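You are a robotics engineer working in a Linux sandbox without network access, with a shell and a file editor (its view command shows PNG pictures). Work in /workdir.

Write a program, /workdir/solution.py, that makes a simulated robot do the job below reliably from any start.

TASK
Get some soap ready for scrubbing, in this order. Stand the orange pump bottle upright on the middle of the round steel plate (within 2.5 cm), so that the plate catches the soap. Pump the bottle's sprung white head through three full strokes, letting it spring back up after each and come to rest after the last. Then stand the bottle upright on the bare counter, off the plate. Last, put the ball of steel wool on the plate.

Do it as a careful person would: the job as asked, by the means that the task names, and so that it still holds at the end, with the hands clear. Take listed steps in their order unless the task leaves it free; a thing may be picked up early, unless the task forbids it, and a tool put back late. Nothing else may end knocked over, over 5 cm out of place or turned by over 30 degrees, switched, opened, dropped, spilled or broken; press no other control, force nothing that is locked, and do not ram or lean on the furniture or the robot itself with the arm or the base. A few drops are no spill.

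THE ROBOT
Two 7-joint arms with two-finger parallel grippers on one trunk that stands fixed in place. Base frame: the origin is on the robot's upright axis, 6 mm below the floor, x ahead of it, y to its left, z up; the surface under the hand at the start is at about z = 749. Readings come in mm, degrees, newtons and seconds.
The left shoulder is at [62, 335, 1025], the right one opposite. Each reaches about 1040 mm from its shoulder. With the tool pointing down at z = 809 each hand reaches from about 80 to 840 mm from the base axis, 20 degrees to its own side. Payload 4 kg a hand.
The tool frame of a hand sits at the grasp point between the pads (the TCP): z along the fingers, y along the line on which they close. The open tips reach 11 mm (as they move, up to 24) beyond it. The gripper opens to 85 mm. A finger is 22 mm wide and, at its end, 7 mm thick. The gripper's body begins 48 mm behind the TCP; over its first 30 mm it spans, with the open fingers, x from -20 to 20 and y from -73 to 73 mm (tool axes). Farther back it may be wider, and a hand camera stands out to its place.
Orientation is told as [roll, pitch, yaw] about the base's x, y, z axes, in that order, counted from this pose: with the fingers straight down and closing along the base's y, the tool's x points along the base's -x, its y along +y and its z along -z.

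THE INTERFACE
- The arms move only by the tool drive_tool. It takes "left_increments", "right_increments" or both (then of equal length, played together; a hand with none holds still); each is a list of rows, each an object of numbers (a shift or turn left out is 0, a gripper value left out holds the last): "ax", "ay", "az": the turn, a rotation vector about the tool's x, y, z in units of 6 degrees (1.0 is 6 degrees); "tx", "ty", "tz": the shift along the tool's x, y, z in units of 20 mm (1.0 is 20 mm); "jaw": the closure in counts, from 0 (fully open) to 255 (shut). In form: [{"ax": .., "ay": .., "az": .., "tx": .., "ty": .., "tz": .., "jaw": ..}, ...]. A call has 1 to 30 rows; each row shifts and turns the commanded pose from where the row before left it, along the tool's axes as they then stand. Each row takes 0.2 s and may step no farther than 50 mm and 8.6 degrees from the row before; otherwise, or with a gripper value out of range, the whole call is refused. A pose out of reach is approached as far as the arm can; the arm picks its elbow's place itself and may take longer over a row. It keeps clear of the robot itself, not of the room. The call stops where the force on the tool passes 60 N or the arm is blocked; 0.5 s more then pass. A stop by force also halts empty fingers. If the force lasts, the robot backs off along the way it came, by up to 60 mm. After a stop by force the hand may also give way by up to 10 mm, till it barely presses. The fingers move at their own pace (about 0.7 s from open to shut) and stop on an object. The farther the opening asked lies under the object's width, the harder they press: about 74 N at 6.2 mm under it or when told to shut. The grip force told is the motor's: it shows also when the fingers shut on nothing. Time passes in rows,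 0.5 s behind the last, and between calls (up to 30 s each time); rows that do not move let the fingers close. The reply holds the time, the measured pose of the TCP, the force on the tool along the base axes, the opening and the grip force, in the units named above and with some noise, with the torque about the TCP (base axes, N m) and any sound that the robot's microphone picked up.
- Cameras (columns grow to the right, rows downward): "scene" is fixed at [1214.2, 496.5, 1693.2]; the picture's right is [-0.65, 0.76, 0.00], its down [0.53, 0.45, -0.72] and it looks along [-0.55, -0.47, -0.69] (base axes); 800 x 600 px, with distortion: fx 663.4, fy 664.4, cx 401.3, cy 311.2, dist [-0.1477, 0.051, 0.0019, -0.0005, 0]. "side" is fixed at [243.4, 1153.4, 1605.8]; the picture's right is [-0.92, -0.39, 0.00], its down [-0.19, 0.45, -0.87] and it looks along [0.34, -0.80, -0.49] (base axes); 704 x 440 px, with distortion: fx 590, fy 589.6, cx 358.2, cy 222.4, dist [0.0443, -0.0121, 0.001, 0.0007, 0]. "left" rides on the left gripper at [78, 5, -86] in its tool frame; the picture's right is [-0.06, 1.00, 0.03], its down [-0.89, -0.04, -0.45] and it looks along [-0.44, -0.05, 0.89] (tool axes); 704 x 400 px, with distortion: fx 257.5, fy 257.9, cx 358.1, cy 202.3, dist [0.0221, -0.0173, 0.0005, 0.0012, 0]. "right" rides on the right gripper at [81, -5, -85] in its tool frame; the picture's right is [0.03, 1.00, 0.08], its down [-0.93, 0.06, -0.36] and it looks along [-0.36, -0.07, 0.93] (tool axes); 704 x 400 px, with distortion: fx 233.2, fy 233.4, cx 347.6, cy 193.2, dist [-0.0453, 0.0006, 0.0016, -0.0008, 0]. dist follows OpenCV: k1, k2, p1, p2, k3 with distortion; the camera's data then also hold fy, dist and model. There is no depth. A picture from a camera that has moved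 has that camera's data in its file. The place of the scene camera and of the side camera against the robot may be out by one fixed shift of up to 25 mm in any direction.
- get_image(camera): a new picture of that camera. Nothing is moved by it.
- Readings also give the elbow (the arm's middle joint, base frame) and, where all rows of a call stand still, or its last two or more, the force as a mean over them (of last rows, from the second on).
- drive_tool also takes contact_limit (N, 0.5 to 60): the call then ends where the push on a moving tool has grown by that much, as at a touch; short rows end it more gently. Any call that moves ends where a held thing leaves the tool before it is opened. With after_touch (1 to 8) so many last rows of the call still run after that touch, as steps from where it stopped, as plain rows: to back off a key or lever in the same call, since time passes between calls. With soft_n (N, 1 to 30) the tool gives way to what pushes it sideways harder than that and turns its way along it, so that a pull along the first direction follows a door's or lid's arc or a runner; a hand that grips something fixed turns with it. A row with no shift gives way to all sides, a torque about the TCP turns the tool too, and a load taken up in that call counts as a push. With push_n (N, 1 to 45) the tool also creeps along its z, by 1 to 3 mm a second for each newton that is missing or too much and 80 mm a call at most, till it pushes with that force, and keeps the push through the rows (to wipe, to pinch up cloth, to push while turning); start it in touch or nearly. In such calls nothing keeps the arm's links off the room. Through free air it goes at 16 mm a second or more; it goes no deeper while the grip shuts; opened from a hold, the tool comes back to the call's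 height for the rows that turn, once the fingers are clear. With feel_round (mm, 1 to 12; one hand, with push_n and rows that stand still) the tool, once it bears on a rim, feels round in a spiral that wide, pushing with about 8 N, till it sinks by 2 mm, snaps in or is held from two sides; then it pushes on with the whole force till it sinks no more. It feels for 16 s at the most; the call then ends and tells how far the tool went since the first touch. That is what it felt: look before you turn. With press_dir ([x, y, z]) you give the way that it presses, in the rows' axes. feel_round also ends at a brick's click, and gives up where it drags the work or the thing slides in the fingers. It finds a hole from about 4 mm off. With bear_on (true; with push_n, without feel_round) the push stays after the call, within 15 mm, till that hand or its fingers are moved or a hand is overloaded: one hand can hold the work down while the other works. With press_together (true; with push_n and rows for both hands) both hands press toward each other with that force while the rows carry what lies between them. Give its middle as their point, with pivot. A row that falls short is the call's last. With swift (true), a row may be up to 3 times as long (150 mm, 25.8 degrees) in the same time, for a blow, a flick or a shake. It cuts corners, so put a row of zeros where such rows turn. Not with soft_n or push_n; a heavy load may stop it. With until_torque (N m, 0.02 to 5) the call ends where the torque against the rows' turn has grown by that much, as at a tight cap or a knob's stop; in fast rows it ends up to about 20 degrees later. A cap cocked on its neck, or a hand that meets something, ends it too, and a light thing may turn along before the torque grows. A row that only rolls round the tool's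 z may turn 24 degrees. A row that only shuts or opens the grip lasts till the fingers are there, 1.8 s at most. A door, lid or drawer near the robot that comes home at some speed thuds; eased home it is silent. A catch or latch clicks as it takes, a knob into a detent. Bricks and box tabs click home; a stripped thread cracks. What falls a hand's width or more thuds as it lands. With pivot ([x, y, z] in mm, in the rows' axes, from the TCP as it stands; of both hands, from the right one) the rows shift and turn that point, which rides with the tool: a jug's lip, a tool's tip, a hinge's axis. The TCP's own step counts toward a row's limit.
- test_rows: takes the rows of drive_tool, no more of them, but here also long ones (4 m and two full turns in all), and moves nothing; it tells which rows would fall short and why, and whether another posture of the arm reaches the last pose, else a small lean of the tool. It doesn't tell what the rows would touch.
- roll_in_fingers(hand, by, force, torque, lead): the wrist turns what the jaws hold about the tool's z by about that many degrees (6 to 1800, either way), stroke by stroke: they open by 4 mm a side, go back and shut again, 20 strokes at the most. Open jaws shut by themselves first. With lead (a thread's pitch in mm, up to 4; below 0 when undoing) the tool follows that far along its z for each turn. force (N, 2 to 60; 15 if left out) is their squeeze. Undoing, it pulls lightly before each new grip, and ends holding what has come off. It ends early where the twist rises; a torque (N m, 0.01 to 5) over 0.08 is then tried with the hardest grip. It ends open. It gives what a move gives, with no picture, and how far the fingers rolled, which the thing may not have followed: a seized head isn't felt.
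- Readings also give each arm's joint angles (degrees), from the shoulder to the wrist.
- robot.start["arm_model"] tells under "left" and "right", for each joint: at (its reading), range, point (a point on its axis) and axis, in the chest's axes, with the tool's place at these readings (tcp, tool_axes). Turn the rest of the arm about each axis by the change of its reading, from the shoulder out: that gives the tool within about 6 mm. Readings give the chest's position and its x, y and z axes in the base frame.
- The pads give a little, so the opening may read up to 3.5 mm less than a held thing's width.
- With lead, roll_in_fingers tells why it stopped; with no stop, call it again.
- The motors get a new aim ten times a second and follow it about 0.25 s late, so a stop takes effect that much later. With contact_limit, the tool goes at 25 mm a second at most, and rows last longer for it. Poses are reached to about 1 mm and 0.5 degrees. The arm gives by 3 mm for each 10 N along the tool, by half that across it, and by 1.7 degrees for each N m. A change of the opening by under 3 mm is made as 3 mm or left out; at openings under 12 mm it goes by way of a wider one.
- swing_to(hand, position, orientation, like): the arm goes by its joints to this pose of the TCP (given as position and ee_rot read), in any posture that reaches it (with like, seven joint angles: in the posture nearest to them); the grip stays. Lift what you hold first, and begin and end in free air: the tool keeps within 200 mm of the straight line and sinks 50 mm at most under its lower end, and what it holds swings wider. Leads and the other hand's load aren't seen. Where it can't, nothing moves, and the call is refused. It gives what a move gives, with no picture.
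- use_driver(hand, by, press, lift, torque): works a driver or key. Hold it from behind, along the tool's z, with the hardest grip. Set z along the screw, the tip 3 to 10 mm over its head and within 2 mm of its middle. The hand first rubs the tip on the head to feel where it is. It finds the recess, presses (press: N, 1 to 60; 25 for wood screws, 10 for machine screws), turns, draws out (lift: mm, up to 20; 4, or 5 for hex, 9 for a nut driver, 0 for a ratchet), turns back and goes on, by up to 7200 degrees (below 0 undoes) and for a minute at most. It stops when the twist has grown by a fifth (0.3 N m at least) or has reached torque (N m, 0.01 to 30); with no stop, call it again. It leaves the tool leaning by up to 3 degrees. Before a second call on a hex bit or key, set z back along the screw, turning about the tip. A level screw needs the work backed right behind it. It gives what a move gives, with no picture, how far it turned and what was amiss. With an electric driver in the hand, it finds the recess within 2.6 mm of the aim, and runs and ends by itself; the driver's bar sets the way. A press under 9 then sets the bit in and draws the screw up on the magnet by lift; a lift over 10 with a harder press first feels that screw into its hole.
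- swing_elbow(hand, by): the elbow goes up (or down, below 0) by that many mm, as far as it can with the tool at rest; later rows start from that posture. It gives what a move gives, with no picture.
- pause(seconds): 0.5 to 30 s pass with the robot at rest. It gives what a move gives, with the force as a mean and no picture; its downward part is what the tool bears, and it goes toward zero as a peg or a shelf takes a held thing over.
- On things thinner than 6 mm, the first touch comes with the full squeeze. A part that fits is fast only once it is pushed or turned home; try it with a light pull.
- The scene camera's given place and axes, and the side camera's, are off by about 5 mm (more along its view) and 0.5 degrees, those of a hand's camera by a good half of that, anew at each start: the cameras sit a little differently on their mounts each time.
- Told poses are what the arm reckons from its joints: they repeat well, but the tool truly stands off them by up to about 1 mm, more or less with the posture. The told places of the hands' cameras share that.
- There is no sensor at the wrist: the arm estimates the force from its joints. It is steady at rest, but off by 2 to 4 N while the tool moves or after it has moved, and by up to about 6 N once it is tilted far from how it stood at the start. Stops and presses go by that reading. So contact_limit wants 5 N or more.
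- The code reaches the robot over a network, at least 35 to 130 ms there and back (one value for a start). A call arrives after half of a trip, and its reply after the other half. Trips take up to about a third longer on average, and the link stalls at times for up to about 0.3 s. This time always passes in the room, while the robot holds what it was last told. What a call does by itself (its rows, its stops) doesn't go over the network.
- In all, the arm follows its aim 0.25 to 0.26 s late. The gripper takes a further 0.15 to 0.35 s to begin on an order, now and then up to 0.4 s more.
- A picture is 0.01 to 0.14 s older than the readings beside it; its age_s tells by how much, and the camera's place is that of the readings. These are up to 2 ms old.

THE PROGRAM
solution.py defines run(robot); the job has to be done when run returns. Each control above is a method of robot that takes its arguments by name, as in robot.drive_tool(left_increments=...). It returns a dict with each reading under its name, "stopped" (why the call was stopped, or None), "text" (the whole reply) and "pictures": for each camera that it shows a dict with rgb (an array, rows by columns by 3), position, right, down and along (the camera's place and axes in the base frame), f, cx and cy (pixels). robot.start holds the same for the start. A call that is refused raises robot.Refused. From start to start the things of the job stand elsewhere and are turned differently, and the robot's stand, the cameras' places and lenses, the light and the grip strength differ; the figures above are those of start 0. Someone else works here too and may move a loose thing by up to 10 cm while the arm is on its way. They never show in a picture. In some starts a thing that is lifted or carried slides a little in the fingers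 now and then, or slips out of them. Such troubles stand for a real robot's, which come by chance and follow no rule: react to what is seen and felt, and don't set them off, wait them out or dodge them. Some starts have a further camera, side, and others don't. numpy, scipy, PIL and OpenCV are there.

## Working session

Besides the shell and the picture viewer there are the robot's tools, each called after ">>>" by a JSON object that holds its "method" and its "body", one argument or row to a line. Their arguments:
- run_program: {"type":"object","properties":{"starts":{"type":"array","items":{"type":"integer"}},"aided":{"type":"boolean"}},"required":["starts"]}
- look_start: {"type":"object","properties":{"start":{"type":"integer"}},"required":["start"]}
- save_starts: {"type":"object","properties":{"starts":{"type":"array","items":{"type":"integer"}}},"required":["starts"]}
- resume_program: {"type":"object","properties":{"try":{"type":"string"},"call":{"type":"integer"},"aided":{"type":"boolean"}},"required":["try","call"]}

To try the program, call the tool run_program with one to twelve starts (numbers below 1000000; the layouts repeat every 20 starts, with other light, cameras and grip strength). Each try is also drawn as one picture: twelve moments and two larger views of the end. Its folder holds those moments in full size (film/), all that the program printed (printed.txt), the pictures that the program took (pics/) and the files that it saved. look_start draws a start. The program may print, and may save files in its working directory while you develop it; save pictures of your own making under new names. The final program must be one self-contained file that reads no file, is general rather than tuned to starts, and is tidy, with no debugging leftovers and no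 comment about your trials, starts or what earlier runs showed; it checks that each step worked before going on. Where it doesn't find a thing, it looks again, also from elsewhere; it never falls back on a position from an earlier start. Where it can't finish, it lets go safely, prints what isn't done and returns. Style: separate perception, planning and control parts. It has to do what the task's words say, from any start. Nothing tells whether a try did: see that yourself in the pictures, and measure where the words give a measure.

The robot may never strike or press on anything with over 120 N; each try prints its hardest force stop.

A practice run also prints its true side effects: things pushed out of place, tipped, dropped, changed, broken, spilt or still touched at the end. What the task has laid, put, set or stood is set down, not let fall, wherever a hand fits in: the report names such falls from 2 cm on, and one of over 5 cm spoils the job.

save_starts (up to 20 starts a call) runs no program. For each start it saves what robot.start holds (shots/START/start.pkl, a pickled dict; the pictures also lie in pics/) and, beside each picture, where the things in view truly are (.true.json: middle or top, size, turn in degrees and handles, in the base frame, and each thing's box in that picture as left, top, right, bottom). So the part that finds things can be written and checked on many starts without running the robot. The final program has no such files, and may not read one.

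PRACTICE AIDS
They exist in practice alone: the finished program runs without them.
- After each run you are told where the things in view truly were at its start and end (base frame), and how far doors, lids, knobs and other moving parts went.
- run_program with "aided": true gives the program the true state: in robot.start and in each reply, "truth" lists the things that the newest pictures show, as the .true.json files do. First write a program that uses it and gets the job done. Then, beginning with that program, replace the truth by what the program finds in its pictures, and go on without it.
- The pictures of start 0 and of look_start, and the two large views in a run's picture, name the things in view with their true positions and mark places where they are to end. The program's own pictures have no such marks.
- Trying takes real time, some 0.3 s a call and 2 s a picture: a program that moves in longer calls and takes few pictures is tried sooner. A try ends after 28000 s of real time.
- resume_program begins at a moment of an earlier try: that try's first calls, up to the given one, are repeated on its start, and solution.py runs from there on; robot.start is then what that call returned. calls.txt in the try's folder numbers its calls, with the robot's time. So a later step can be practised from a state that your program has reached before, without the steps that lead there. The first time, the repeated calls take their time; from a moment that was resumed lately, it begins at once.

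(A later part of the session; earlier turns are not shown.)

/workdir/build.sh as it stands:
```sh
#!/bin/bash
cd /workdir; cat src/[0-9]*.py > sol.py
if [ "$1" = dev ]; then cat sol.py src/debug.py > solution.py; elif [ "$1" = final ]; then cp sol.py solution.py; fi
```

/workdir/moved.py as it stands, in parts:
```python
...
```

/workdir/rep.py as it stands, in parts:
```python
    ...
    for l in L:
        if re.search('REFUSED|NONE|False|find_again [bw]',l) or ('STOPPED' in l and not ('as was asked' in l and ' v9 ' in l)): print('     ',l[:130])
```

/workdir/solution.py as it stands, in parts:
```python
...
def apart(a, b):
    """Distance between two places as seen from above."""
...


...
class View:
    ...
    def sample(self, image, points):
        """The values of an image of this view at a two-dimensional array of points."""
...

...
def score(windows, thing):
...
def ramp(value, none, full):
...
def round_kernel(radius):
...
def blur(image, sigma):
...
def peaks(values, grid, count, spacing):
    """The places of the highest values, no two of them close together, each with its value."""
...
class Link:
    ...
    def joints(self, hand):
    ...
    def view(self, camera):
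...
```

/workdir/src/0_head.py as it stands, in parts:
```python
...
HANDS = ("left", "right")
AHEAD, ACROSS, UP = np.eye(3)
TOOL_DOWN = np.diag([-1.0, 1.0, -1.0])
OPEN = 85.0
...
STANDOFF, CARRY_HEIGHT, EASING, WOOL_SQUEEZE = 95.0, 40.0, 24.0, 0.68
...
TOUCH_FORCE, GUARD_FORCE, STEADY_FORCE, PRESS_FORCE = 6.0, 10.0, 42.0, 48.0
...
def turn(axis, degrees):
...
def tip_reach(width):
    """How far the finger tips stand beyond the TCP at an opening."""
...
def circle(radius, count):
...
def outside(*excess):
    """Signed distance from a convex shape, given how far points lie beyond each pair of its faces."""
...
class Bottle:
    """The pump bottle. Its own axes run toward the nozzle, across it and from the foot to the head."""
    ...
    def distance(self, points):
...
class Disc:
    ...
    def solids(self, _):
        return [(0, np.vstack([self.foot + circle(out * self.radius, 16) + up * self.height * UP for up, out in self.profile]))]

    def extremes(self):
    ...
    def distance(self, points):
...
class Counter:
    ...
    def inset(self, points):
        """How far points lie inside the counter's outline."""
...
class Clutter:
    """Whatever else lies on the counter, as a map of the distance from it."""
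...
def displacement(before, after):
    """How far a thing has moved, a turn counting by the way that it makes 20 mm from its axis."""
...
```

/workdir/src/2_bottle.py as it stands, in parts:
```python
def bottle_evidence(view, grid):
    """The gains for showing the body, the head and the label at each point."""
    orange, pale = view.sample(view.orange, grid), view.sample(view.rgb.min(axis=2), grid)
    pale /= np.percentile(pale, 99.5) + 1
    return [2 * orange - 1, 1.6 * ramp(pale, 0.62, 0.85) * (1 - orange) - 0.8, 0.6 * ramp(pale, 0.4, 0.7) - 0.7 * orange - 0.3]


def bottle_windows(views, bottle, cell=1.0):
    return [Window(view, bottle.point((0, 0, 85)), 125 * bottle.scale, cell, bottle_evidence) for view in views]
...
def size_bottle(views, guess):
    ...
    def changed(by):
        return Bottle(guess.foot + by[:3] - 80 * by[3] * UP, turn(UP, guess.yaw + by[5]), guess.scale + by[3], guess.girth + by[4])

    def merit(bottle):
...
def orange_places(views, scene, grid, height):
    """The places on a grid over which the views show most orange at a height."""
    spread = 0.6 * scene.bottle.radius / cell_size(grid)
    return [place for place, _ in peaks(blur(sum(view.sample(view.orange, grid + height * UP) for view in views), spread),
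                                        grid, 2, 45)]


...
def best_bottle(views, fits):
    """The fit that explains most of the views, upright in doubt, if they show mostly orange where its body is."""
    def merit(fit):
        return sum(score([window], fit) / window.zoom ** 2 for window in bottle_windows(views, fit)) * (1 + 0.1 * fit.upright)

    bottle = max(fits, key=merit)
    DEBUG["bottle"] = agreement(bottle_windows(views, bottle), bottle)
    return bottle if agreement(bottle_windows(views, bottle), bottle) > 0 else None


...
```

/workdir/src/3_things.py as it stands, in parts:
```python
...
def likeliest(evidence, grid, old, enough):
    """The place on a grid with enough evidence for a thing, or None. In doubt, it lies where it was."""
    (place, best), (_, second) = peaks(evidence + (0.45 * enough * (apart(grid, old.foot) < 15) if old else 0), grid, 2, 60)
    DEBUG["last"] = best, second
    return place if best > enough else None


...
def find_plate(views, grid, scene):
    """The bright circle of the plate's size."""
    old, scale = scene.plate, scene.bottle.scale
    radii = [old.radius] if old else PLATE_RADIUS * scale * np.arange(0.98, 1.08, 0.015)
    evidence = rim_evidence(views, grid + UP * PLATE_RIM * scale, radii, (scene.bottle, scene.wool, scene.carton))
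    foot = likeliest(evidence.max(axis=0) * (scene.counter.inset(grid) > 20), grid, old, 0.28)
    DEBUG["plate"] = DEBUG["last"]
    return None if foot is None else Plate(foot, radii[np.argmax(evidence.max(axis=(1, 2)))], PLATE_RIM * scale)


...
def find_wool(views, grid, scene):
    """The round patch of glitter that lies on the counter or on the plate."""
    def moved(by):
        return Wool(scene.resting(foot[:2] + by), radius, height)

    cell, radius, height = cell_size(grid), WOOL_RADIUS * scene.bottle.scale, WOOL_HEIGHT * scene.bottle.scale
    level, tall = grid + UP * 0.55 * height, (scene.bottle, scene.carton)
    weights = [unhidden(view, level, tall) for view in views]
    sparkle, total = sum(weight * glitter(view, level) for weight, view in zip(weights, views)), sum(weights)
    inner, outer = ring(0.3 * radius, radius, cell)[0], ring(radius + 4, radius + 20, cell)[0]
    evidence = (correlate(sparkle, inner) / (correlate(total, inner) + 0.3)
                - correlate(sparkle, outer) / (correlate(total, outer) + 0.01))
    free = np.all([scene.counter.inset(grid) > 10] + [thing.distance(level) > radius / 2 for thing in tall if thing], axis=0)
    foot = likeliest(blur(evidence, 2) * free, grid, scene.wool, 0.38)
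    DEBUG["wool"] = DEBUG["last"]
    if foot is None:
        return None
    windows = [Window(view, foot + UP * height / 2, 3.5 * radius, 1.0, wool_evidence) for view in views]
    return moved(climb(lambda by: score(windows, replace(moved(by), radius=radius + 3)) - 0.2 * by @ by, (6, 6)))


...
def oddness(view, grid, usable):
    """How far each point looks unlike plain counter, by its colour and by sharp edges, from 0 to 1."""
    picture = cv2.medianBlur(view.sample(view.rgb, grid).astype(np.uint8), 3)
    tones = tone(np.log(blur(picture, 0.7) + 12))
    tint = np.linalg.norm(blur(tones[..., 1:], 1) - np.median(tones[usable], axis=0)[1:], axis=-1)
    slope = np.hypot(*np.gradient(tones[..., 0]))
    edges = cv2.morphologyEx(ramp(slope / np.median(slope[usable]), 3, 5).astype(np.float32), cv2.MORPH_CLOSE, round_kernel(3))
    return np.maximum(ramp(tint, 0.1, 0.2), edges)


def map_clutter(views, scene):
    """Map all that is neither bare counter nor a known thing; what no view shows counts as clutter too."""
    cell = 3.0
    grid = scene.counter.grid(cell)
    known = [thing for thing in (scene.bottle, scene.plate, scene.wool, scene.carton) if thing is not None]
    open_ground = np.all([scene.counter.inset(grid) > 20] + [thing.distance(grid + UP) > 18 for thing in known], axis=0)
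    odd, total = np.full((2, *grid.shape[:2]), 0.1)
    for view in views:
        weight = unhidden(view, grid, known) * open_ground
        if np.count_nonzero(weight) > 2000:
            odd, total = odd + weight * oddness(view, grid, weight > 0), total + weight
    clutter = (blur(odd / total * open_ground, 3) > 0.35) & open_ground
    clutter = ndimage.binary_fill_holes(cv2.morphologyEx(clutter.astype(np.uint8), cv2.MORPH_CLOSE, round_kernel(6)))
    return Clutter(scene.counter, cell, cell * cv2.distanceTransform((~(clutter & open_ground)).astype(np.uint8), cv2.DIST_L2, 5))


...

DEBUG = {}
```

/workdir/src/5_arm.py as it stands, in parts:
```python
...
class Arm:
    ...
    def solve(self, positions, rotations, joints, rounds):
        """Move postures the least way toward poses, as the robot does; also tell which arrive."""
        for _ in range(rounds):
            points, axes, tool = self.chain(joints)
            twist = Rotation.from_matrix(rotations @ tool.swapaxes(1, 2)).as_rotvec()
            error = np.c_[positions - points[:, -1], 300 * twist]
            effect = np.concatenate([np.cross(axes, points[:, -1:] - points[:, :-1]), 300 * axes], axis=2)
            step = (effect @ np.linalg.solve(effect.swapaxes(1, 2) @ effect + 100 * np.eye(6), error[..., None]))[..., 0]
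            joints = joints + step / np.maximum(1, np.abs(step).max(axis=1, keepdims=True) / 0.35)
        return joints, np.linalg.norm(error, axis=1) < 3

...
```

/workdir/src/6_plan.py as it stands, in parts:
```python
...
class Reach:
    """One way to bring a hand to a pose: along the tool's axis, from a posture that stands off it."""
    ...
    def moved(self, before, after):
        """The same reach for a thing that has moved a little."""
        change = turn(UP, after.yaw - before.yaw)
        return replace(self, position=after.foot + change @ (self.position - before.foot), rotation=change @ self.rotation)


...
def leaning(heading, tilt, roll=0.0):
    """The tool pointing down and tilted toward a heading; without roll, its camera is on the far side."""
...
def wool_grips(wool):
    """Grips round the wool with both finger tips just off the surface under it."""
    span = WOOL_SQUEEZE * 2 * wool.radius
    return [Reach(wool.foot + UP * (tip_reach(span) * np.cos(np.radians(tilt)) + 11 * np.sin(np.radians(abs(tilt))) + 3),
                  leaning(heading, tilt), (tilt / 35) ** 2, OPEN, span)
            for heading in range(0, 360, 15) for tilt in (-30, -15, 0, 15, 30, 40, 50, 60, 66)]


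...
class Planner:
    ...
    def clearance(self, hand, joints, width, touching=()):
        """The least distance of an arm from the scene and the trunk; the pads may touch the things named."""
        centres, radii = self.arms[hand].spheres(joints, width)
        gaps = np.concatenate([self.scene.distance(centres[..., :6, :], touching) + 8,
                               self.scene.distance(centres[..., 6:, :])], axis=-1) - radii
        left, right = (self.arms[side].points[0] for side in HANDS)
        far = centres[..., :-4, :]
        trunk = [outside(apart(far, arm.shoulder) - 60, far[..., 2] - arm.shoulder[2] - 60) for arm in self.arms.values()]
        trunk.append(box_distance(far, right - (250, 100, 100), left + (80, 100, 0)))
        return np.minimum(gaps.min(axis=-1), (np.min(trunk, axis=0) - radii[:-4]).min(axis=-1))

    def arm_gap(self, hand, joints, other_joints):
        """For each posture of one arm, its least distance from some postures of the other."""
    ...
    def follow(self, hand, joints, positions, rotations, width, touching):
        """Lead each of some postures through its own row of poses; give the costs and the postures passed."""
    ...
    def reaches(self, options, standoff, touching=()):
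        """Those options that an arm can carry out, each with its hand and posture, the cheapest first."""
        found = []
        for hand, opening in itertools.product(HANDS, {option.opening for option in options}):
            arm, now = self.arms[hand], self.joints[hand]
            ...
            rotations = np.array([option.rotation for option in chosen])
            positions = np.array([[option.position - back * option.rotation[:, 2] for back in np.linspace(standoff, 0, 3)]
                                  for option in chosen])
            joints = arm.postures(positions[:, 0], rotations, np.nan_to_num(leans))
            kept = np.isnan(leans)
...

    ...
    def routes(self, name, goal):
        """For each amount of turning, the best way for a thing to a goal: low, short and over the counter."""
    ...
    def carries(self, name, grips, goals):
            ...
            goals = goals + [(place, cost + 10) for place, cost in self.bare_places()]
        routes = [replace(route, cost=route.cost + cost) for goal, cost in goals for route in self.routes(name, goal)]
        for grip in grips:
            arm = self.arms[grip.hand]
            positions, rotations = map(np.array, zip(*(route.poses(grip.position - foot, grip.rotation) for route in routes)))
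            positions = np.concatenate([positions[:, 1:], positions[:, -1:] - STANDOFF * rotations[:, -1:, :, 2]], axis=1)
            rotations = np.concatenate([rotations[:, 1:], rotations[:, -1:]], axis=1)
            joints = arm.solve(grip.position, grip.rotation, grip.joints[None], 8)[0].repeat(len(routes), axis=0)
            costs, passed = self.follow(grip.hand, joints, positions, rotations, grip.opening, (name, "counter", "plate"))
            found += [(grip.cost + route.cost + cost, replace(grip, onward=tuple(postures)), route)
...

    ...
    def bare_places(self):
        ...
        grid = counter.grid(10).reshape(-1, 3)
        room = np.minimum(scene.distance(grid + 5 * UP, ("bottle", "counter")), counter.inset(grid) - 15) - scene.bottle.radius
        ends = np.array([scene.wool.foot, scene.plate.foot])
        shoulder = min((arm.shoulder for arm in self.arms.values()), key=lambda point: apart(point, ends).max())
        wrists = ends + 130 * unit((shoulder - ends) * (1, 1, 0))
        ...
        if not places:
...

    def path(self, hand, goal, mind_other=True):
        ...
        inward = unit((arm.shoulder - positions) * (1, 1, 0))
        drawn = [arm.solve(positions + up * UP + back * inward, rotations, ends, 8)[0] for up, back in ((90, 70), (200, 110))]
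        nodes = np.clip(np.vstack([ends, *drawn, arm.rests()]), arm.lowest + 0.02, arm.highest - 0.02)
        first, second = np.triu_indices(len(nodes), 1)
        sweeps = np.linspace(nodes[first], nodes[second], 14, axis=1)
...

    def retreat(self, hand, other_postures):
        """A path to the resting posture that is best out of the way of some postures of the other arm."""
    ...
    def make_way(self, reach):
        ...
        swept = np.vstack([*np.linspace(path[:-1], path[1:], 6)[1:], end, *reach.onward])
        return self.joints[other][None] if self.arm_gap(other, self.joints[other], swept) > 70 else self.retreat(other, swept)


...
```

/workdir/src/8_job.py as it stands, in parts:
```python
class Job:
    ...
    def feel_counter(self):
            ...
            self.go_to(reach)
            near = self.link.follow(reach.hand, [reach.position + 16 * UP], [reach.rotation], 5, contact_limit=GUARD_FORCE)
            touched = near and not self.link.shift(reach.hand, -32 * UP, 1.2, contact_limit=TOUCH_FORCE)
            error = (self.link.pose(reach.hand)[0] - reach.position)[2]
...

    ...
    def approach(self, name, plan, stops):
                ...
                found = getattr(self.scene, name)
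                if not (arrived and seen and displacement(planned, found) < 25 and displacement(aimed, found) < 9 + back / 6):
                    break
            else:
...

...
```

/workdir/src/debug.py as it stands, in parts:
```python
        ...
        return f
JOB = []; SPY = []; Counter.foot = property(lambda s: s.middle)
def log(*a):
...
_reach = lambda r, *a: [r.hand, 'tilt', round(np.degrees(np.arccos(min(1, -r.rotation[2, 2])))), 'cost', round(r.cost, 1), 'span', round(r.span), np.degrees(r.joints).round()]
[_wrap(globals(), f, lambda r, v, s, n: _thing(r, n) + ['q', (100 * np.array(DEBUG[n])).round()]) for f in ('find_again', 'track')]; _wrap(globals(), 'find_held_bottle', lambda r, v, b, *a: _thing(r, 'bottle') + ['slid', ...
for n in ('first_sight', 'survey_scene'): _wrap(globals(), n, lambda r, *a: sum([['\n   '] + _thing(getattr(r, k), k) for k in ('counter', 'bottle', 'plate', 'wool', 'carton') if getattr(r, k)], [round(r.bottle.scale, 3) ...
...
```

>>> {"method": "run_program", "body": {
  "starts": [200,201,203,204,206,208,209,210,213,214],
  "aided": true
}}

```text
start 200: the program ran to its end; ended at 280 s after 177 calls; force stops 0; side effects: none; picture: runs/023_start200/film.png
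truly, at the start (base frame, mm): hand wash bottle middle [387.0, -227.0, 809.0], turned -39.0 degrees; steel side plate middle [681.0, -195.0, 756.0], turned 94.0 degrees; hand wash pump middle [374.0, -243.0, 898.0], slid to -0.0 (shut 0.0, open 15.0); utility counter top [756.0, -43.0, 749.0], turned 133.0 degrees; steel scourer middle [800.0, 202.0, 765.0]; yard door bolt middle [292.0, -516.0, 1012.0], slid to 0.0 (shut 0.0, open 46.0); lantern charging cradle plug middle [596.0, -479.0, 917.0], turned -137.0 degrees; lantern charger wall switch middle [646.0, -425.0, 921.0], turned to -11.0 degrees (shut -11.0, open 11.0); lantern charging cradle middle [525.0, -308.0, 763.0], turned -137.0 degrees; lantern charging cradle cord middle [576.0, -444.0, 792.0]; checked towel middle [557.0, 539.0, 1033.0], its own corners [[655.0, 453.0, 907.0], [485.0, 644.0, 902.0], [455.0, 617.0, 902.0], [634.0, 439.0, 900.0]], 10% lying open
truly, at the end (base frame, mm): hand wash bottle middle [449.0, -193.0, 809.0], turned -40.0 degrees; steel side plate middle [681.0, -195.0, 756.0], turned 94.0 degrees; hand wash pump middle [436.0, -209.0, 898.0], slid to -0.0 (shut 0.0, open 15.0); utility counter top [756.0, -43.0, 749.0], turned 133.0 degrees; steel scourer middle [679.0, -190.0, 769.0]; yard door bolt middle [292.0, -516.0, 1012.0], slid to 0.0 (shut 0.0, open 46.0)
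truly, parts that move: hand wash pump slides from 0 (shut) to 15 (open) mm: -0 at the start, -0 to 14.8 on the way, -0 at the end; yard door bolt slides from 0 (shut) to 46 (open) mm: 0 at the start, 0 to 0 on the way, 0 at the end; lantern charger wall switch turns from -11 (shut) to 11 (open) degrees: -11 at the start, -11 to -11 on the way, -11 at the end; laundry cupboard door turns from 0 (shut) to 105 (open) degrees: 9.9 at the start, 9.9 to 9.9 on the way, 9.9 at the end; top utility drawer slides from 0 (shut) to 295 (open) mm: 33 at the start, 33 to 33 on the way, 33 at the end
Done: find the things
Done: feel the counter's height
Done: stand the bottle on the plate
Done: pump three full strokes
Done: stand the bottle on the bare counter
Done: put the steel wool on the plate
Done: check the result

start 201: the program ran to its end; ended at 255 s after 169 calls; force stops 0; side effects: none; picture: runs/023_start201/film.png
truly, at the start (base frame, mm): hand wash bottle middle [548.0, -170.0, 835.0], turned -112.0 degrees; steel side plate middle [758.0, -307.0, 775.0], turned 79.0 degrees; hand wash pump middle [526.0, -161.0, 937.0], slid to -0.0 (shut 0.0, open 17.0); utility counter top [781.0, -74.0, 767.0], turned 133.0 degrees; steel scourer middle [902.0, 30.0, 785.0]; lantern charger wall switch middle [654.0, -512.0, 942.0], turned to -11.0 degrees (shut -11.0, open 11.0); lantern charging cradle middle [515.0, -378.0, 781.0], turned -137.0 degrees; lantern charging cradle plug middle [596.0, -574.0, 938.0], turned -137.0 degrees; lantern charging cradle cord middle [574.0, -538.0, 806.0]
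truly, at the end (base frame, mm): hand wash bottle middle [522.0, -163.0, 835.0], turned -87.0 degrees; steel side plate middle [758.0, -306.0, 775.0], turned 78.0 degrees; hand wash pump middle [498.0, -164.0, 937.0], slid to -0.0 (shut 0.0, open 17.0); utility counter top [781.0, -74.0, 767.0], turned 133.0 degrees; steel scourer middle [754.0, -305.0, 789.0]; yard door bolt middle [247.0, -615.0, 1036.0], slid to 0.0 (shut 0.0, open 53.0)
truly, parts that move: hand wash pump slides from 0 (shut) to 17 (open) mm: -0 at the start, -0 to 16.9 on the way, -0 at the end; lantern charger wall switch turns from -11 (shut) to 11 (open) degrees: -11 at the start, -11 to -11 on the way, -11 at the end; yard door bolt slides from 0 (shut) to 53 (open) mm: 0 at the start, 0 to 0 on the way, 0 at the end; top utility drawer slides from 0 (shut) to 338 (open) mm: 0 at the start, 0 to 0 on the way, 0 at the end
Done: find the things
Done: feel the counter's height
Done: stand the bottle on the plate
Done: pump three full strokes
Done: stand the bottle on the bare counter
Done: put the steel wool on the plate
Done: check the result

start 203: the program ran to its end; ended at 248 s after 164 calls; force stops 0; side effects: none; picture: runs/023_start203/film.png
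truly, at the start (base frame, mm): hand wash bottle middle [591.0, 159.0, 943.0], turned -81.0 degrees; steel side plate middle [467.0, 358.0, 883.0], turned 94.0 degrees; hand wash pump middle [568.0, 155.0, 1045.0], slid to -0.0 (shut 0.0, open 17.0); utility counter top [600.0, 428.0, 875.0], turned 174.0 degrees; steel scourer middle [432.0, 585.0, 893.0]; lantern charging cradle middle [602.0, 25.0, 891.0], turned -96.0 degrees; yard door bolt middle [559.0, -329.0, 1183.0], slid to 0.0 (shut 0.0, open 53.0); lantern charging cradle plug middle [792.0, -68.0, 1071.0], turned -96.0 degrees; lantern charger wall switch middle [794.0, 16.0, 1076.0], turned to -11.0 degrees (shut -11.0, open 11.0); checked towel middle [-7.0, 775.0, 1211.0], its own corners [[142.0, 775.0, 1069.0], [-146.0, 810.0, 1062.0], [-155.0, 764.0, 1060.0], [133.0, 750.0, 1056.0]], 9% lying open
truly, at the end (base frame, mm): hand wash bottle middle [455.0, 176.0, 943.0], turned -79.0 degrees; steel side plate middle [468.0, 358.0, 883.0], turned 94.0 degrees; hand wash pump middle [433.0, 172.0, 1045.0], slid to -0.0 (shut 0.0, open 17.0); utility counter top [600.0, 428.0, 875.0], turned 174.0 degrees; steel scourer middle [471.0, 355.0, 897.0]; yard door bolt middle [559.0, -329.0, 1183.0], slid to 0.0 (shut 0.0, open 53.0); washing powder box middle [732.0, 496.0, 1006.0], turned -125.0 degrees
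truly, parts that move: hand wash pump slides from 0 (shut) to 17 (open) mm: -0 at the start, -0 to 16.9 on the way, -0 at the end; yard door bolt slides from 0 (shut) to 53 (open) mm: 0 at the start, 0 to 0 on the way, 0 at the end; lantern charger wall switch turns from -11 (shut) to 11 (open) degrees: -11 at the start, -11 to -11 on the way, -11 at the end; top utility drawer slides from 0 (shut) to 337 (open) mm: 0 at the start, 0 to 0 on the way, 0 at the end
Done: find the things
Done: feel the counter's height
Done: stand the bottle on the plate
Done: pump three full strokes
Done: stand the bottle on the bare counter
Done: put the steel wool on the plate
Done: check the result

start 204: the program ran to its end; ended at 230 s after 150 calls; force stops 0; side effects: none; picture: runs/023_start204/film.png
truly, at the start (base frame, mm): hand wash bottle middle [702.0, -89.0, 824.0], turned 32.0 degrees; steel side plate middle [591.0, 62.0, 771.0], turned 43.0 degrees; hand wash pump middle [713.0, -107.0, 914.0], slid to -0.0 (shut 0.0, open 15.0); utility counter top [734.0, 45.0, 763.0], turned 140.0 degrees; steel scourer middle [786.0, 223.0, 780.0]; yard door bolt middle [324.0, -489.0, 1037.0], slid to 0.0 (shut 0.0, open 47.0); lantern charger wall switch middle [670.0, -354.0, 942.0], turned to -11.0 degrees (shut -11.0, open 11.0); lantern charging cradle plug middle [626.0, -415.0, 937.0], turned -130.0 degrees; lantern charging cradle middle [533.0, -251.0, 778.0], turned -130.0 degrees; checked towel middle [462.0, 606.0, 1061.0], its own corners [[571.0, 532.0, 936.0], [378.0, 702.0, 929.0], [348.0, 673.0, 927.0], [552.0, 518.0, 923.0]], 9% lying open; lantern charging cradle cord middle [602.0, -381.0, 809.0]
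truly, at the end (base frame, mm): hand wash bottle middle [529.0, -91.0, 824.0], turned 30.0 degrees; steel side plate middle [591.0, 62.0, 771.0], turned 43.0 degrees; hand wash pump middle [540.0, -109.0, 914.0], slid to -0.0 (shut 0.0, open 15.0); utility counter top [734.0, 45.0, 763.0], turned 140.0 degrees; steel scourer middle [590.0, 58.0, 783.0]; yard door bolt middle [324.0, -489.0, 1037.0], slid to 0.0 (shut 0.0, open 47.0)
truly, parts that move: hand wash pump slides from 0 (shut) to 15 (open) mm: -0 at the start, -0 to 15 on the way, -0 at the end; yard door bolt slides from 0 (shut) to 47 (open) mm: 0 at the start, 0 to 0 on the way, 0 at the end; lantern charger wall switch turns from -11 (shut) to 11 (open) degrees: -11 at the start, -11 to -11 on the way, -11 at the end; top utility drawer slides from 0 (shut) to 300 (open) mm: 0 at the start, 0 to 0 on the way, 0 at the end
Done: find the things
Done: feel the counter's height
Done: stand the bottle on the plate
Done: pump three full strokes
Done: stand the bottle on the bare counter
Done: put the steel wool on the plate
Done: check the result

start 206: the program ran to its end; ended at 267 s after 180 calls; force stops 0; side effects: none; picture: runs/023_start206/film.png
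truly, at the start (base frame, mm): hand wash bottle middle [510.0, -89.0, 880.0], turned 97.0 degrees; steel side plate middle [663.0, 163.0, 821.0], turned -143.0 degrees; hand wash pump middle [532.0, -86.0, 980.0], slid to -0.0 (shut 0.0, open 17.0); utility counter top [764.0, 76.0, 813.0], turned 140.0 degrees; steel scourer middle [921.0, 223.0, 831.0]; yard door bolt middle [312.0, -514.0, 1105.0], slid to 0.0 (shut 0.0, open 52.0); lantern charging cradle middle [543.0, -251.0, 829.0], turned -130.0 degrees; lantern charging cradle plug middle [645.0, -432.0, 999.0], turned -130.0 degrees
truly, at the end (base frame, mm): hand wash bottle middle [582.0, -1.0, 880.0], turned 100.0 degrees; steel side plate middle [663.0, 163.0, 821.0], turned -143.0 degrees; hand wash pump middle [605.0, 3.0, 980.0], slid to -0.0 (shut 0.0, open 17.0); utility counter top [764.0, 76.0, 813.0], turned 140.0 degrees; steel scourer middle [659.0, 168.0, 835.0]; yard door bolt middle [312.0, -514.0, 1105.0], slid to 0.0 (shut 0.0, open 52.0)
truly, parts that move: hand wash pump slides from 0 (shut) to 17 (open) mm: -0 at the start, -0 to 16.5 on the way, -0 at the end; yard door bolt slides from 0 (shut) to 52 (open) mm: 0 at the start, 0 to 0 on the way, 0 at the end; lantern charger wall switch turns from -11 (shut) to 11 (open) degrees: -11 at the start, -11 to -11 on the way, -11 at the end; top utility drawer slides from 0 (shut) to 331 (open) mm: 28.9 at the start, 28.9 to 28.9 on the way, 28.9 at the end
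Done: find the things
Done: feel the counter's height
Done: stand the bottle on the plate
Done: pump three full strokes
Done: stand the bottle on the bare counter
Done: put the steel wool on the plate
Done: check the result

start 208: the program ran to its end; ended at 293 s after 195 calls; force stops 0; side effects: none; picture: runs/023_start208/film.png
truly, at the start (base frame, mm): hand wash bottle middle [375.0, -242.0, 824.0], turned 107.0 degrees; steel side plate middle [732.0, -179.0, 769.0], turned 109.0 degrees; hand wash pump middle [395.0, -235.0, 916.0], slid to -0.0 (shut 0.0, open 15.0); utility counter top [775.0, -15.0, 762.0], turned 133.0 degrees; steel scourer middle [699.0, 87.0, 779.0]; yard door bolt middle [301.0, -507.0, 1030.0], slid to 0.0 (shut 0.0, open 48.0); lantern charging cradle plug middle [613.0, -466.0, 933.0], turned -137.0 degrees; lantern charger wall switch middle [665.0, -410.0, 937.0], turned to -11.0 degrees (shut -11.0, open 11.0); lantern charging cradle middle [539.0, -290.0, 777.0], turned -137.0 degrees; lantern charging cradle cord middle [593.0, -430.0, 805.0]
truly, at the end (base frame, mm): hand wash bottle middle [436.0, -176.0, 824.0], turned 107.0 degrees; steel side plate middle [733.0, -179.0, 769.0], turned 109.0 degrees; hand wash pump middle [456.0, -170.0, 916.0], slid to -0.0 (shut 0.0, open 15.0); utility counter top [775.0, -15.0, 762.0], turned 133.0 degrees; steel scourer middle [733.0, -178.0, 782.0]; checked towel middle [565.0, 582.0, 1049.0], its own corners [[670.0, 493.0, 920.0], [490.0, 683.0, 908.0], [461.0, 668.0, 921.0], [645.0, 484.0, 911.0]], 9% lying open; yard door bolt middle [301.0, -507.0, 1030.0], slid to 0.0 (shut 0.0, open 48.0)
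truly, parts that move: hand wash pump slides from 0 (shut) to 15 (open) mm: -0 at the start, -0 to 15.2 on the way, -0 at the end; yard door bolt slides from 0 (shut) to 48 (open) mm: 0 at the start, 0 to 0 on the way, 0 at the end; lantern charger wall switch turns from -11 (shut) to 11 (open) degrees: -11 at the start, -11 to -11 on the way, -11 at the end; top utility drawer slides from 0 (shut) to 304 (open) mm: 0 at the start, 0 to 0 on the way, 0 at the end
Done: find the things
Done: feel the counter's height
Done: stand the bottle on the plate
Done: pump three full strokes
Done: stand the bottle on the bare counter
Done: put the steel wool on the plate
Done: check the result

start 209: the program ran to its end; ended at 306 s after 180 calls; force stops 0; side effects: none; picture: runs/023_start209/film.png
truly, at the start (base frame, mm): hand wash bottle middle [710.0, 241.0, 842.0], turned -101.0 degrees; steel side plate middle [396.0, 402.0, 784.0], turned 167.0 degrees; hand wash pump middle [688.0, 245.0, 942.0], slid to -0.0 (shut 0.0, open 16.0); utility counter top [550.0, 472.0, 776.0], turned 176.0 degrees; steel scourer middle [550.0, 660.0, 794.0]; yard door bolt middle [531.0, -267.0, 1048.0], slid to 0.0 (shut 0.0, open 51.0); lantern charging cradle middle [563.0, 79.0, 791.0], turned -94.0 degrees; lantern charging cradle plug middle [751.0, -6.0, 949.0], turned -94.0 degrees; lantern charger wall switch middle [750.0, 76.0, 953.0], turned to -11.0 degrees (shut -11.0, open 11.0); washing powder box middle [651.0, 529.0, 892.0], turned -149.0 degrees; lantern charging cradle cord middle [710.0, 6.0, 817.0]
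truly, at the end (base frame, mm): hand wash bottle middle [512.0, 280.0, 842.0], turned -151.0 degrees; steel side plate middle [397.0, 401.0, 784.0], turned 167.0 degrees; hand wash pump middle [501.0, 300.0, 942.0], slid to -0.0 (shut 0.0, open 16.0); utility counter top [550.0, 472.0, 776.0], turned 176.0 degrees; steel scourer middle [399.0, 395.0, 798.0]; yard door bolt middle [531.0, -267.0, 1048.0], slid to 0.0 (shut 0.0, open 51.0)
truly, parts that move: hand wash pump slides from 0 (shut) to 16 (open) mm: -0 at the start, -0 to 16.4 on the way, -0 at the end; yard door bolt slides from 0 (shut) to 51 (open) mm: 0 at the start, 0 to 0 on the way, 0 at the end; lantern charger wall switch turns from -11 (shut) to 11 (open) degrees: -11 at the start, -11 to -11 on the way, -11 at the end; bag clip arm turns from 0 (shut) to 60 (open) degrees: -0 at the start, -0 to -0 on the way, -0 at the end; top utility drawer slides from 0 (shut) to 329 (open) mm: 54.5 at the start, 54.5 to 54.5 on the way, 54.5 at the end
Done: find the things
Done: feel the counter's height
Done: stand the bottle on the plate
Done: pump three full strokes
Done: stand the bottle on the bare counter
Done: put the steel wool on the plate
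Done: check the result

start 210: the program ran to its end; ended at 253 s after 176 calls; force stops 0; side effects: none; picture: runs/023_start210/film.png
truly, at the start (base frame, mm): hand wash bottle middle [553.0, -101.0, 936.0], turned 78.0 degrees; steel side plate middle [729.0, -2.0, 877.0], turned 134.0 degrees; hand wash pump middle [576.0, -105.0, 1037.0], slid to -0.0 (shut 0.0, open 17.0); utility counter top [789.0, -68.0, 868.0], turned 137.0 degrees; steel scourer middle [959.0, 66.0, 887.0]; lantern charging cradle middle [552.0, -387.0, 885.0], turned -133.0 degrees; lantern charger wall switch middle [698.0, -508.0, 1067.0], turned to -11.0 degrees (shut -11.0, open 11.0); lantern charging cradle plug middle [646.0, -573.0, 1062.0], turned -133.0 degrees
truly, at the end (base frame, mm): hand wash bottle middle [615.0, -144.0, 936.0], turned 80.0 degrees; steel side plate middle [730.0, -2.0, 877.0], turned 134.0 degrees; hand wash pump middle [638.0, -148.0, 1037.0], slid to -0.0 (shut 0.0, open 17.0); utility counter top [789.0, -68.0, 868.0], turned 137.0 degrees; steel scourer middle [728.0, 2.0, 891.0]; yard door bolt middle [307.0, -641.0, 1173.0], slid to 0.0 (shut 0.0, open 52.0); checked towel middle [515.0, 568.0, 1201.0], its own corners [[634.0, 477.0, 1057.0], [426.0, 678.0, 1048.0], [392.0, 652.0, 1059.0], [608.0, 467.0, 1051.0]], 9% lying open
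truly, parts that move: hand wash pump slides from 0 (shut) to 17 (open) mm: -0 at the start, -0 to 16.5 on the way, -0 at the end; lantern charger wall switch turns from -11 (shut) to 11 (open) degrees: -11 at the start, -11 to -11 on the way, -11 at the end; yard door bolt slides from 0 (shut) to 52 (open) mm: 0 at the start, 0 to 0 on the way, 0 at the end; top utility drawer slides from 0 (shut) to 333 (open) mm: 0 at the start, 0 to 0 on the way, 0 at the end
Done: find the things
Done: feel the counter's height
Done: stand the bottle on the plate
Done: pump three full strokes
Done: stand the bottle on the bare counter
Done: put the steel wool on the plate
Done: check the result

start 213: the program ran to its end; ended at 242 s after 159 calls; force stops 0; side effects: none; picture: runs/023_start213/film.png
truly, at the start (base frame, mm): hand wash bottle middle [363.0, -215.0, 770.0], turned -98.0 degrees; steel side plate middle [643.0, 25.0, 716.0], turned 28.0 degrees; hand wash pump middle [343.0, -212.0, 862.0], slid to -0.0 (shut 0.0, open 15.0); utility counter top [761.0, 63.0, 708.0], turned 139.0 degrees; steel scourer middle [793.0, 173.0, 725.0]; lantern charging cradle plug middle [642.0, -401.0, 867.0], turned -131.0 degrees; yard door bolt middle [334.0, -470.0, 958.0], slid to 0.0 (shut 0.0, open 47.0); lantern charger wall switch middle [688.0, -340.0, 871.0], turned to -11.0 degrees (shut -11.0, open 11.0); lantern charging cradle middle [552.0, -233.0, 722.0], turned -131.0 degrees; lantern charging cradle cord middle [619.0, -370.0, 746.0]
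truly, at the end (base frame, mm): hand wash bottle middle [500.0, -89.0, 770.0], turned -172.0 degrees; steel side plate middle [643.0, 25.0, 716.0], turned 28.0 degrees; hand wash pump middle [497.0, -68.0, 862.0], slid to -0.0 (shut 0.0, open 15.0); utility counter top [761.0, 63.0, 708.0], turned 139.0 degrees; steel scourer middle [641.0, 29.0, 729.0]
truly, parts that move: hand wash pump slides from 0 (shut) to 15 (open) mm: -0 at the start, -0 to 15.2 on the way, -0 at the end; yard door bolt slides from 0 (shut) to 47 (open) mm: 0 at the start, 0 to 0 on the way, 0 at the end; lantern charger wall switch turns from -11 (shut) to 11 (open) degrees: -11 at the start, -11 to -11 on the way, -11 at the end; laundry cupboard door turns from 0 (shut) to 105 (open) degrees: 0 at the start, 0 to 0 on the way, 0 at the end; top utility drawer slides from 0 (shut) to 304 (open) mm: 0 at the start, 0 to 0 on the way, 0 at the end
Done: find the things
Done: feel the counter's height
Done: stand the bottle on the plate
Done: pump three full strokes
Done: stand the bottle on the bare counter
Done: put the steel wool on the plate
Done: check the result

start 214: the program ran to its end; ended at 257 s after 166 calls; force stops 0; side effects: none; picture: runs/023_start214/film.png
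truly, at the start (base frame, mm): hand wash bottle middle [400.0, 200.0, 820.0], turned 15.0 degrees; steel side plate middle [460.0, 431.0, 761.0], turned 14.0 degrees; hand wash pump middle [406.0, 178.0, 921.0], slid to -0.0 (shut 0.0, open 17.0); utility counter top [577.0, 468.0, 753.0], turned 176.0 degrees; steel scourer middle [514.0, 661.0, 771.0]; washing powder box middle [644.0, 561.0, 866.0], turned -81.0 degrees; lantern charging cradle middle [594.0, 71.0, 767.0], turned -94.0 degrees; yard door bolt middle [565.0, -280.0, 1018.0], slid to 0.0 (shut 0.0, open 52.0); lantern charging cradle plug middle [785.0, -14.0, 921.0], turned -94.0 degrees; lantern charger wall switch middle [783.0, 69.0, 926.0], turned to -11.0 degrees (shut -11.0, open 11.0); lantern charging cradle cord middle [745.0, -3.0, 792.0]; clothes peg middle [502.0, 847.0, 761.0], turned 150.0 degrees
truly, at the end (base frame, mm): hand wash bottle middle [618.0, 347.0, 820.0], turned 15.0 degrees; steel side plate middle [462.0, 432.0, 761.0], turned 14.0 degrees; hand wash pump middle [624.0, 325.0, 921.0], slid to -0.0 (shut 0.0, open 17.0); utility counter top [577.0, 468.0, 753.0], turned 176.0 degrees; steel scourer middle [459.0, 431.0, 775.0]; yard door bolt middle [565.0, -280.0, 1018.0], slid to 0.0 (shut 0.0, open 52.0)
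truly, parts that move: hand wash pump slides from 0 (shut) to 17 (open) mm: -0 at the start, -0 to 16.6 on the way, -0 at the end; yard door bolt slides from 0 (shut) to 52 (open) mm: 0 at the start, 0 to 0 on the way, 0 at the end; lantern charger wall switch turns from -11 (shut) to 11 (open) degrees: -11 at the start, -11 to -11 on the way, -11 at the end; top utility drawer slides from 0 (shut) to 333 (open) mm: 62.3 at the start, 62.3 to 62.3 on the way, 62.3 at the end
Done: find the things
Done: feel the counter's height
Done: stand the bottle on the plate
Done: pump three full strokes
Done: stand the bottle on the bare counter
Done: put the steel wool on the plate
Done: check the result
```

```bash
cd /workdir && sed -i "s/if re.search('REFUSED|NONE|False|find_again \[bw\]',l) or/if (re.search('REFUSED|NONE|False|find_again b',l) and ' v11 find_again' not in l and 'track wool NONE' not in l) or/" rep.py && python3 rep.py 023; python3 t_blk.py 023; OMP_NUM_THREADS=1 python3 moved.py '023_*' '022_*'
```

```text
023_start200 t 275 done 7 {'bottle': 7, 'plate': 8, 'wool': 5, 'counter': 0} strokes [14.8, 14.8, 14.8] search 6
      178 v24 STOPPED drive_tool stopped in row 5 (right hand): the held thing left the tool; the commanded pose is now the measured one
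      178 v24 holds -> False (0.0s)
      194 v26 find_again bottle [ 682.6 -185.9  753. ] -129 err [-0.4  6.1  1. ] 2 q 81.0 (2.7s)
      226 v30 STOPPED drive_tool stopped in row 21 (right hand): the force on the tool changed by as much as was asked; the commanded po
023_start201 t 251 done 7 {'bottle': 7, 'plate': 4, 'wool': 2, 'counter': 0} strokes [16.9, 16.9, 16.9] search 3
023_start203 t 247 done 7 {'bottle': 9, 'plate': 13, 'wool': 6, 'counter': 0} strokes [2.4, 16.9, 16.9, 16.9] search 3
023_start204 t 226 done 7 {'bottle': 5, 'plate': 5, 'wool': 6, 'counter': 0} strokes [15.0, 15.0, 15.0] search 3
023_start206 t 262 done 7 {'bottle': 12, 'plate': 7, 'wool': 2, 'counter': 1} strokes [16.5, 16.5, 16.5] search 3
023_start208 t 287 done 7 {'bottle': 3, 'plate': 3, 'wool': 4, 'counter': 0} strokes [15.2, 15.2, 15.2] search 6
      202 v24 STOPPED drive_tool stopped in row 5 (right hand): the held thing left the tool; the commanded pose is now the measured one
      202 v24 holds -> False (0.0s)
      212 v26 find_again bottle [ 758.6 -170.2  765.9] 11 err [ 0.6 -0.2 -0.1] -6 q 68.0 (2.8s)
023_start209 t 302 done 7 {'bottle': 10, 'plate': 3, 'wool': 4, 'counter': 0} strokes [16.4, 16.4, 16.4] search 6
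      84 v14 STOPPED drive_tool stopped in row 5 (left hand): the held thing left the tool; the commanded pose is now the measured one
      84 v14 holds -> False (0.0s)
      99 v16 find_again bottle [718.4 243.  775.9] 169 err [-1.6  2.  -0.1] 0 q 71.0 (2.9s)
023_start210 t 248 done 7 {'bottle': 7, 'plate': 7, 'wool': 11, 'counter': 1} strokes [16.4, 16.5, 16.2] search 3
023_start213 t 238 done 7 {'bottle': 9, 'plate': 5, 'wool': 7, 'counter': 1} strokes [15.2, 15.2, 15.2] search 3
023_start214 t 253 done 7 {'bottle': 6, 'plate': 6, 'wool': 6, 'counter': -1} strokes [16.6, 16.6, 16.6] search 3
      85 v15 STOPPED drive_tool stopped in row 21 (left hand): the force on the tool changed by as much as was asked; the commanded pose
023_start201 r t15 2 45 9 44 (22mm 28N 16.9) (25mm 28N 16.9) (23mm 27N 16.9)
023_start203 l t0 3 13 9 75 (26mm 46N 16.9) (24mm 42N 16.9) (24mm 41N 16.9)
023_start206 l t15 19 33 4 57 (31mm 38N 16.5) (32mm 38N 16.5) (33mm 37N 16.5)
023_start208 r t15 8 43 -7 52 (33mm 36N 15.2) (34mm 35N 15.2) (35mm 37N 15.2)
023_start209 l t0 -13 6 -0 101 (17mm 37N 16.4) (18mm 34N 16.4) (19mm 40N 16.4)
023_start210 l t25 28 43 2 33 (34mm 31N 16.4) (33mm 32N 16.5) (33mm 30N 16.2)
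023_start214 l t0 -9 16 7 93 (22mm 43N 16.6) (22mm 43N 16.6) (24mm 47N 16.6)
```

```bash
cd /workdir && python3 - <<'EOF'
import re
p='src/2_bottle.py'; s=open(p).read()
s=s.replace('    DEBUG["bottle"] = agreement(bottle_windows(views, bottle), bottle)\n','')
open(p,'w').write(s)
p='src/3_things.py'; s=open(p).read()
s=s.replace('''    (place, best), (_, second) = peaks(evidence + (0.45 * enough * (apart(grid, old.foot) < 15) if old else 0), grid, 2, 60)
    DEBUG["last"] = best, second
''','''    place, best = peaks(evidence + (0.45 * enough * (apart(grid, old.foot) < 15) if old else 0), grid, 1, 1)[0]
''')
s=s.replace('    DEBUG["plate"] = DEBUG["last"]\n','').replace('    DEBUG["wool"] = DEBUG["last"]\n','').replace('DEBUG = {}\n\n\n','')
open(p,'w').write(s)
p='src/debug.py'; s=open(p).read()
s=s.replace(" + ['q', (100 * np.array(DEBUG[n])).round()]"," + ['q', round(100 * Q[0])]")
s=s.replace("JOB = []; SPY = [];","""Q = [0]; _lk, _ag = likeliest, agreement
def likeliest(e, *a): Q[0] = e.max(); return _lk(e, *a)
def agreement(*a): Q[0] = _ag(*a); return Q[0]
JOB = []; SPY = [];""")
open(p,'w').write(s)
EOF
./build.sh final; grep -n "DEBUG\|print(" solution.py; awk 'length>120{print FILENAME":"FNR": "length}' src/[0-9]*.py; wc solution.py
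python3 - <<'EOF'
import ast,re,collections
s=open('/workdir/solution.py').read(); t=ast.parse(s)
names=set()
for n in ast.walk(t):
    if isinstance(n,(ast.FunctionDef,ast.ClassDef)): names.add(n.name)
    if isinstance(n,ast.Name) and isinstance(n.ctx,ast.Store): names.add(n.id)
    if isinstance(n,ast.alias): names.add(n.asname or n.name)
    if isinstance(n,ast.Attribute) and isinstance(n.ctx,ast.Store): names.add(n.attr)
print([n for n in names if len(re.findall(r'\b'+n+r'\b',s))<2])
for f in ast.walk(t):
    if isinstance(f,ast.FunctionDef):
        st={n.id for n in ast.walk(f) if isinstance(n,ast.Name) and isinstance(n.ctx,ast.Store)}|{a.arg for a in f.args.args}
        ld={n.id for n in ast.walk(f) if isinstance(n,ast.Name) and isinstance(n.ctx,ast.Load)}
        if st-ld-{'_','self'}: print(f.name,st-ld)
EOF
```

```text
1638:                print("Done:", steps.pop(0)[0])
1640:            print(f"Could not {steps[0][0]}: {reason}")
1644:            print(f"Could not draw the arms back: {reason}")
1647:    print("Not done:", "; ".join(title for title, _ in steps))
src/0_head.py:186: 128
src/2_bottle.py:5: 127
src/2_bottle.py:21: 131
src/2_bottle.py:63: 122
src/2_bottle.py:112: 126
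src/3_things.py:158: 125
src/3_things.py:204: 127
src/3_things.py:221: 130
src/5_arm.py:58: 121
src/6_plan.py:16: 123
src/6_plan.py:64: 121
src/6_plan.py:91: 122
src/6_plan.py:123: 122
src/6_plan.py:188: 126
src/6_plan.py:189: 122
src/6_plan.py:192: 122
src/6_plan.py:216: 127
src/6_plan.py:234: 126
src/6_plan.py:266: 126
src/8_job.py:85: 123
src/8_job.py:131: 126
 1647  9641 82807 solution.py
['AHEAD']
```

```bash
cd /workdir && python3 - <<'EOF'
def ed(p,*pairs):
    s=open(p).read()
    for a,b in pairs:
        assert s.count(a)==1,(p,a)
        s=s.replace(a,b)
    open(p,'w').write(s)
ed('src/0_head.py',
('AHEAD, ACROSS, UP = np.eye(3)','ACROSS, UP = np.eye(3)[1:]'),
('''        return [(0, np.vstack([self.foot + circle(out * self.radius, 16) + up * self.height * UP for up, out in self.profile]))]
''','''        rings = [circle(out * self.radius, 16) + up * self.height * UP for up, out in self.profile]
        return [(0, self.foot + np.vstack(rings))]
'''))
ed('src/2_bottle.py',
('''    return [2 * orange - 1, 1.6 * ramp(pale, 0.62, 0.85) * (1 - orange) - 0.8, 0.6 * ramp(pale, 0.4, 0.7) - 0.7 * orange - 0.3]
''','''    return [2 * orange - 1,
            1.6 * ramp(pale, 0.62, 0.85) * (1 - orange) - 0.8,
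            0.6 * ramp(pale, 0.4, 0.7) - 0.7 * orange - 0.3]
'''),
('''        return Bottle(guess.foot + by[:3] - 80 * by[3] * UP, turn(UP, guess.yaw + by[5]), guess.scale + by[3], guess.girth + by[4])
''','''        foot = guess.foot + by[:3] - 80 * by[3] * UP
        return Bottle(foot, turn(UP, guess.yaw + by[5]), guess.scale + by[3], guess.girth + by[4])
'''),
('''    return [place for place, _ in peaks(blur(sum(view.sample(view.orange, grid + height * UP) for view in views), spread),
                                        grid, 2, 45)]
''','''    orange = blur(sum(view.sample(view.orange, grid + height * UP) for view in views), spread)
    return [place for place, _ in peaks(orange, grid, 2, 45)]
'''),
('''        return sum(score([window], fit) / window.zoom ** 2 for window in bottle_windows(views, fit)) * (1 + 0.1 * fit.upright)
''','''        explained = sum(score([window], fit) / window.zoom ** 2 for window in bottle_windows(views, fit))
        return explained * (1 + 0.1 * fit.upright)
'''))
ed('src/3_things.py',
('''    free = np.all([scene.counter.inset(grid) > 10] + [thing.distance(level) > radius / 2 for thing in tall if thing], axis=0)
    foot = likeliest(blur(evidence, 2) * free, grid, scene.wool, 0.38)
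''','''    free = [scene.counter.inset(grid) > 10] + [thing.distance(level) > radius / 2 for thing in tall if thing]
    foot = likeliest(blur(evidence, 2) * np.all(free, axis=0), grid, scene.wool, 0.38)
'''),
('''    edges = cv2.morphologyEx(ramp(slope / np.median(slope[usable]), 3, 5).astype(np.float32), cv2.MORPH_CLOSE, round_kernel(3))
    return np.maximum(ramp(tint, 0.1, 0.2), edges)
''','''    edges = ramp(slope / np.median(slope[usable]), 3, 5).astype(np.float32)
    return np.maximum(ramp(tint, 0.1, 0.2), cv2.morphologyEx(edges, cv2.MORPH_CLOSE, round_kernel(3)))
'''),
('''    return Clutter(scene.counter, cell, cell * cv2.distanceTransform((~(clutter & open_ground)).astype(np.uint8), cv2.DIST_L2, 5))
''','''    bare = (~(clutter & open_ground)).astype(np.uint8)
    return Clutter(scene.counter, cell, cell * cv2.distanceTransform(bare, cv2.DIST_L2, 5))
'''))
ed('src/5_arm.py',
('''            step = (effect @ np.linalg.solve(effect.swapaxes(1, 2) @ effect + 100 * np.eye(6), error[..., None]))[..., 0]
''','''            damped = effect.swapaxes(1, 2) @ effect + 100 * np.eye(6)
            step = (effect @ np.linalg.solve(damped, error[..., None]))[..., 0]
'''))
ed('src/6_plan.py',
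('''        return replace(self, position=after.foot + change @ (self.position - before.foot), rotation=change @ self.rotation)
''','''        position = after.foot + change @ (self.position - before.foot)
        return replace(self, position=position, rotation=change @ self.rotation)
'''),
('''    span = WOOL_SQUEEZE * 2 * wool.radius
    return [Reach(wool.foot + UP * (tip_reach(span) * np.cos(np.radians(tilt)) + 11 * np.sin(np.radians(abs(tilt))) + 3),
                  leaning(heading, tilt), (tilt / 35) ** 2, OPEN, span)
            for heading in range(0, 360, 15) for tilt in (-30, -15, 0, 15, 30, 40, 50, 60, 66)]
''','''    span, grips = WOOL_SQUEEZE * 2 * wool.radius, []
    for heading, tilt in itertools.product(range(0, 360, 15), (-30, -15, 0, 15, 30, 40, 50, 60, 66)):
        height = tip_reach(span) * np.cos(np.radians(tilt)) + 11 * np.sin(np.radians(abs(tilt))) + 3
        grips.append(Reach(wool.foot + height * UP, leaning(heading, tilt), (tilt / 35) ** 2, OPEN, span))
    return grips
'''),
('''        trunk = [outside(apart(far, arm.shoulder) - 60, far[..., 2] - arm.shoulder[2] - 60) for arm in self.arms.values()]
''','''        trunk = [outside(apart(far, arm.shoulder) - 60, far[..., 2] - arm.shoulder[2] - 60)
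                 for arm in self.arms.values()]
'''),
('''            positions = np.array([[option.position - back * option.rotation[:, 2] for back in np.linspace(standoff, 0, 3)]
                                  for option in chosen])
''','''            positions = np.array([option.position - np.outer((standoff, standoff / 2, 0), option.rotation[:, 2])
                                  for option in chosen])
'''),
('''        routes = [replace(route, cost=route.cost + cost) for goal, cost in goals for route in self.routes(name, goal)]
        for grip in grips:
            arm = self.arms[grip.hand]
            positions, rotations = map(np.array, zip(*(route.poses(grip.position - foot, grip.rotation) for route in routes)))
            positions = np.concatenate([positions[:, 1:], positions[:, -1:] - STANDOFF * rotations[:, -1:, :, 2]], axis=1)
''','''        routes = [replace(route, cost=route.cost + cost) for goal, cost in goals for route in self.routes(name, goal)]
        touching = (name, "counter", "plate")
        for grip in grips:
            arm, poses = self.arms[grip.hand], [route.poses(grip.position - foot, grip.rotation) for route in routes]
            positions, rotations = map(np.array, zip(*poses))
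            withdrawn = positions[:, -1:] - STANDOFF * rotations[:, -1:, :, 2]
            positions = np.concatenate([positions[:, 1:], withdrawn], axis=1)
'''),
('''grip.opening, (name, "counter", "plate"))''','''grip.opening, touching)'''),
('''        room = np.minimum(scene.distance(grid + 5 * UP, ("bottle", "counter")), counter.inset(grid) - 15) - scene.bottle.radius
''','''        room = np.minimum(scene.distance(grid + 5 * UP, ("bottle", "counter")), counter.inset(grid) - 15)
        room -= scene.bottle.radius
'''),
('''        drawn = [arm.solve(positions + up * UP + back * inward, rotations, ends, 8)[0] for up, back in ((90, 70), (200, 110))]
''','''        drawn = [arm.solve(positions + up * UP + back * inward, rotations, ends, 8)[0]
                 for up, back in ((90, 70), (200, 110))]
'''),
('''        return self.joints[other][None] if self.arm_gap(other, self.joints[other], swept) > 70 else self.retreat(other, swept)
''','''        clear = self.arm_gap(other, self.joints[other], swept) > 70
        return self.joints[other][None] if clear else self.retreat(other, swept)
'''))
ed('src/8_job.py',
('''            near = self.link.follow(reach.hand, [reach.position + 16 * UP], [reach.rotation], 5, contact_limit=GUARD_FORCE)
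''','''            above = reach.position + 16 * UP
            near = self.link.follow(reach.hand, [above], [reach.rotation], 5, contact_limit=GUARD_FORCE)
'''),
('''                if not (arrived and seen and displacement(planned, found) < 25 and displacement(aimed, found) < 9 + back / 6):
''','''                in_place = displacement(planned, found) < 25 and displacement(aimed, found) < 9 + back / 6
                if not (arrived and seen and in_place):
'''))
EOF
./build.sh final; awk 'length>120{print FILENAME":"FNR": "length}' src/[0-9]*.py; python3 -c "import solution"; tail -c 200 solution.py | cat -A | tail -4
```

```text
            print(f"Could not draw the arms back: {reason}")$
        if not steps:$
            return$
    print("Not done:", "; ".join(title for title, _ in steps))$
```

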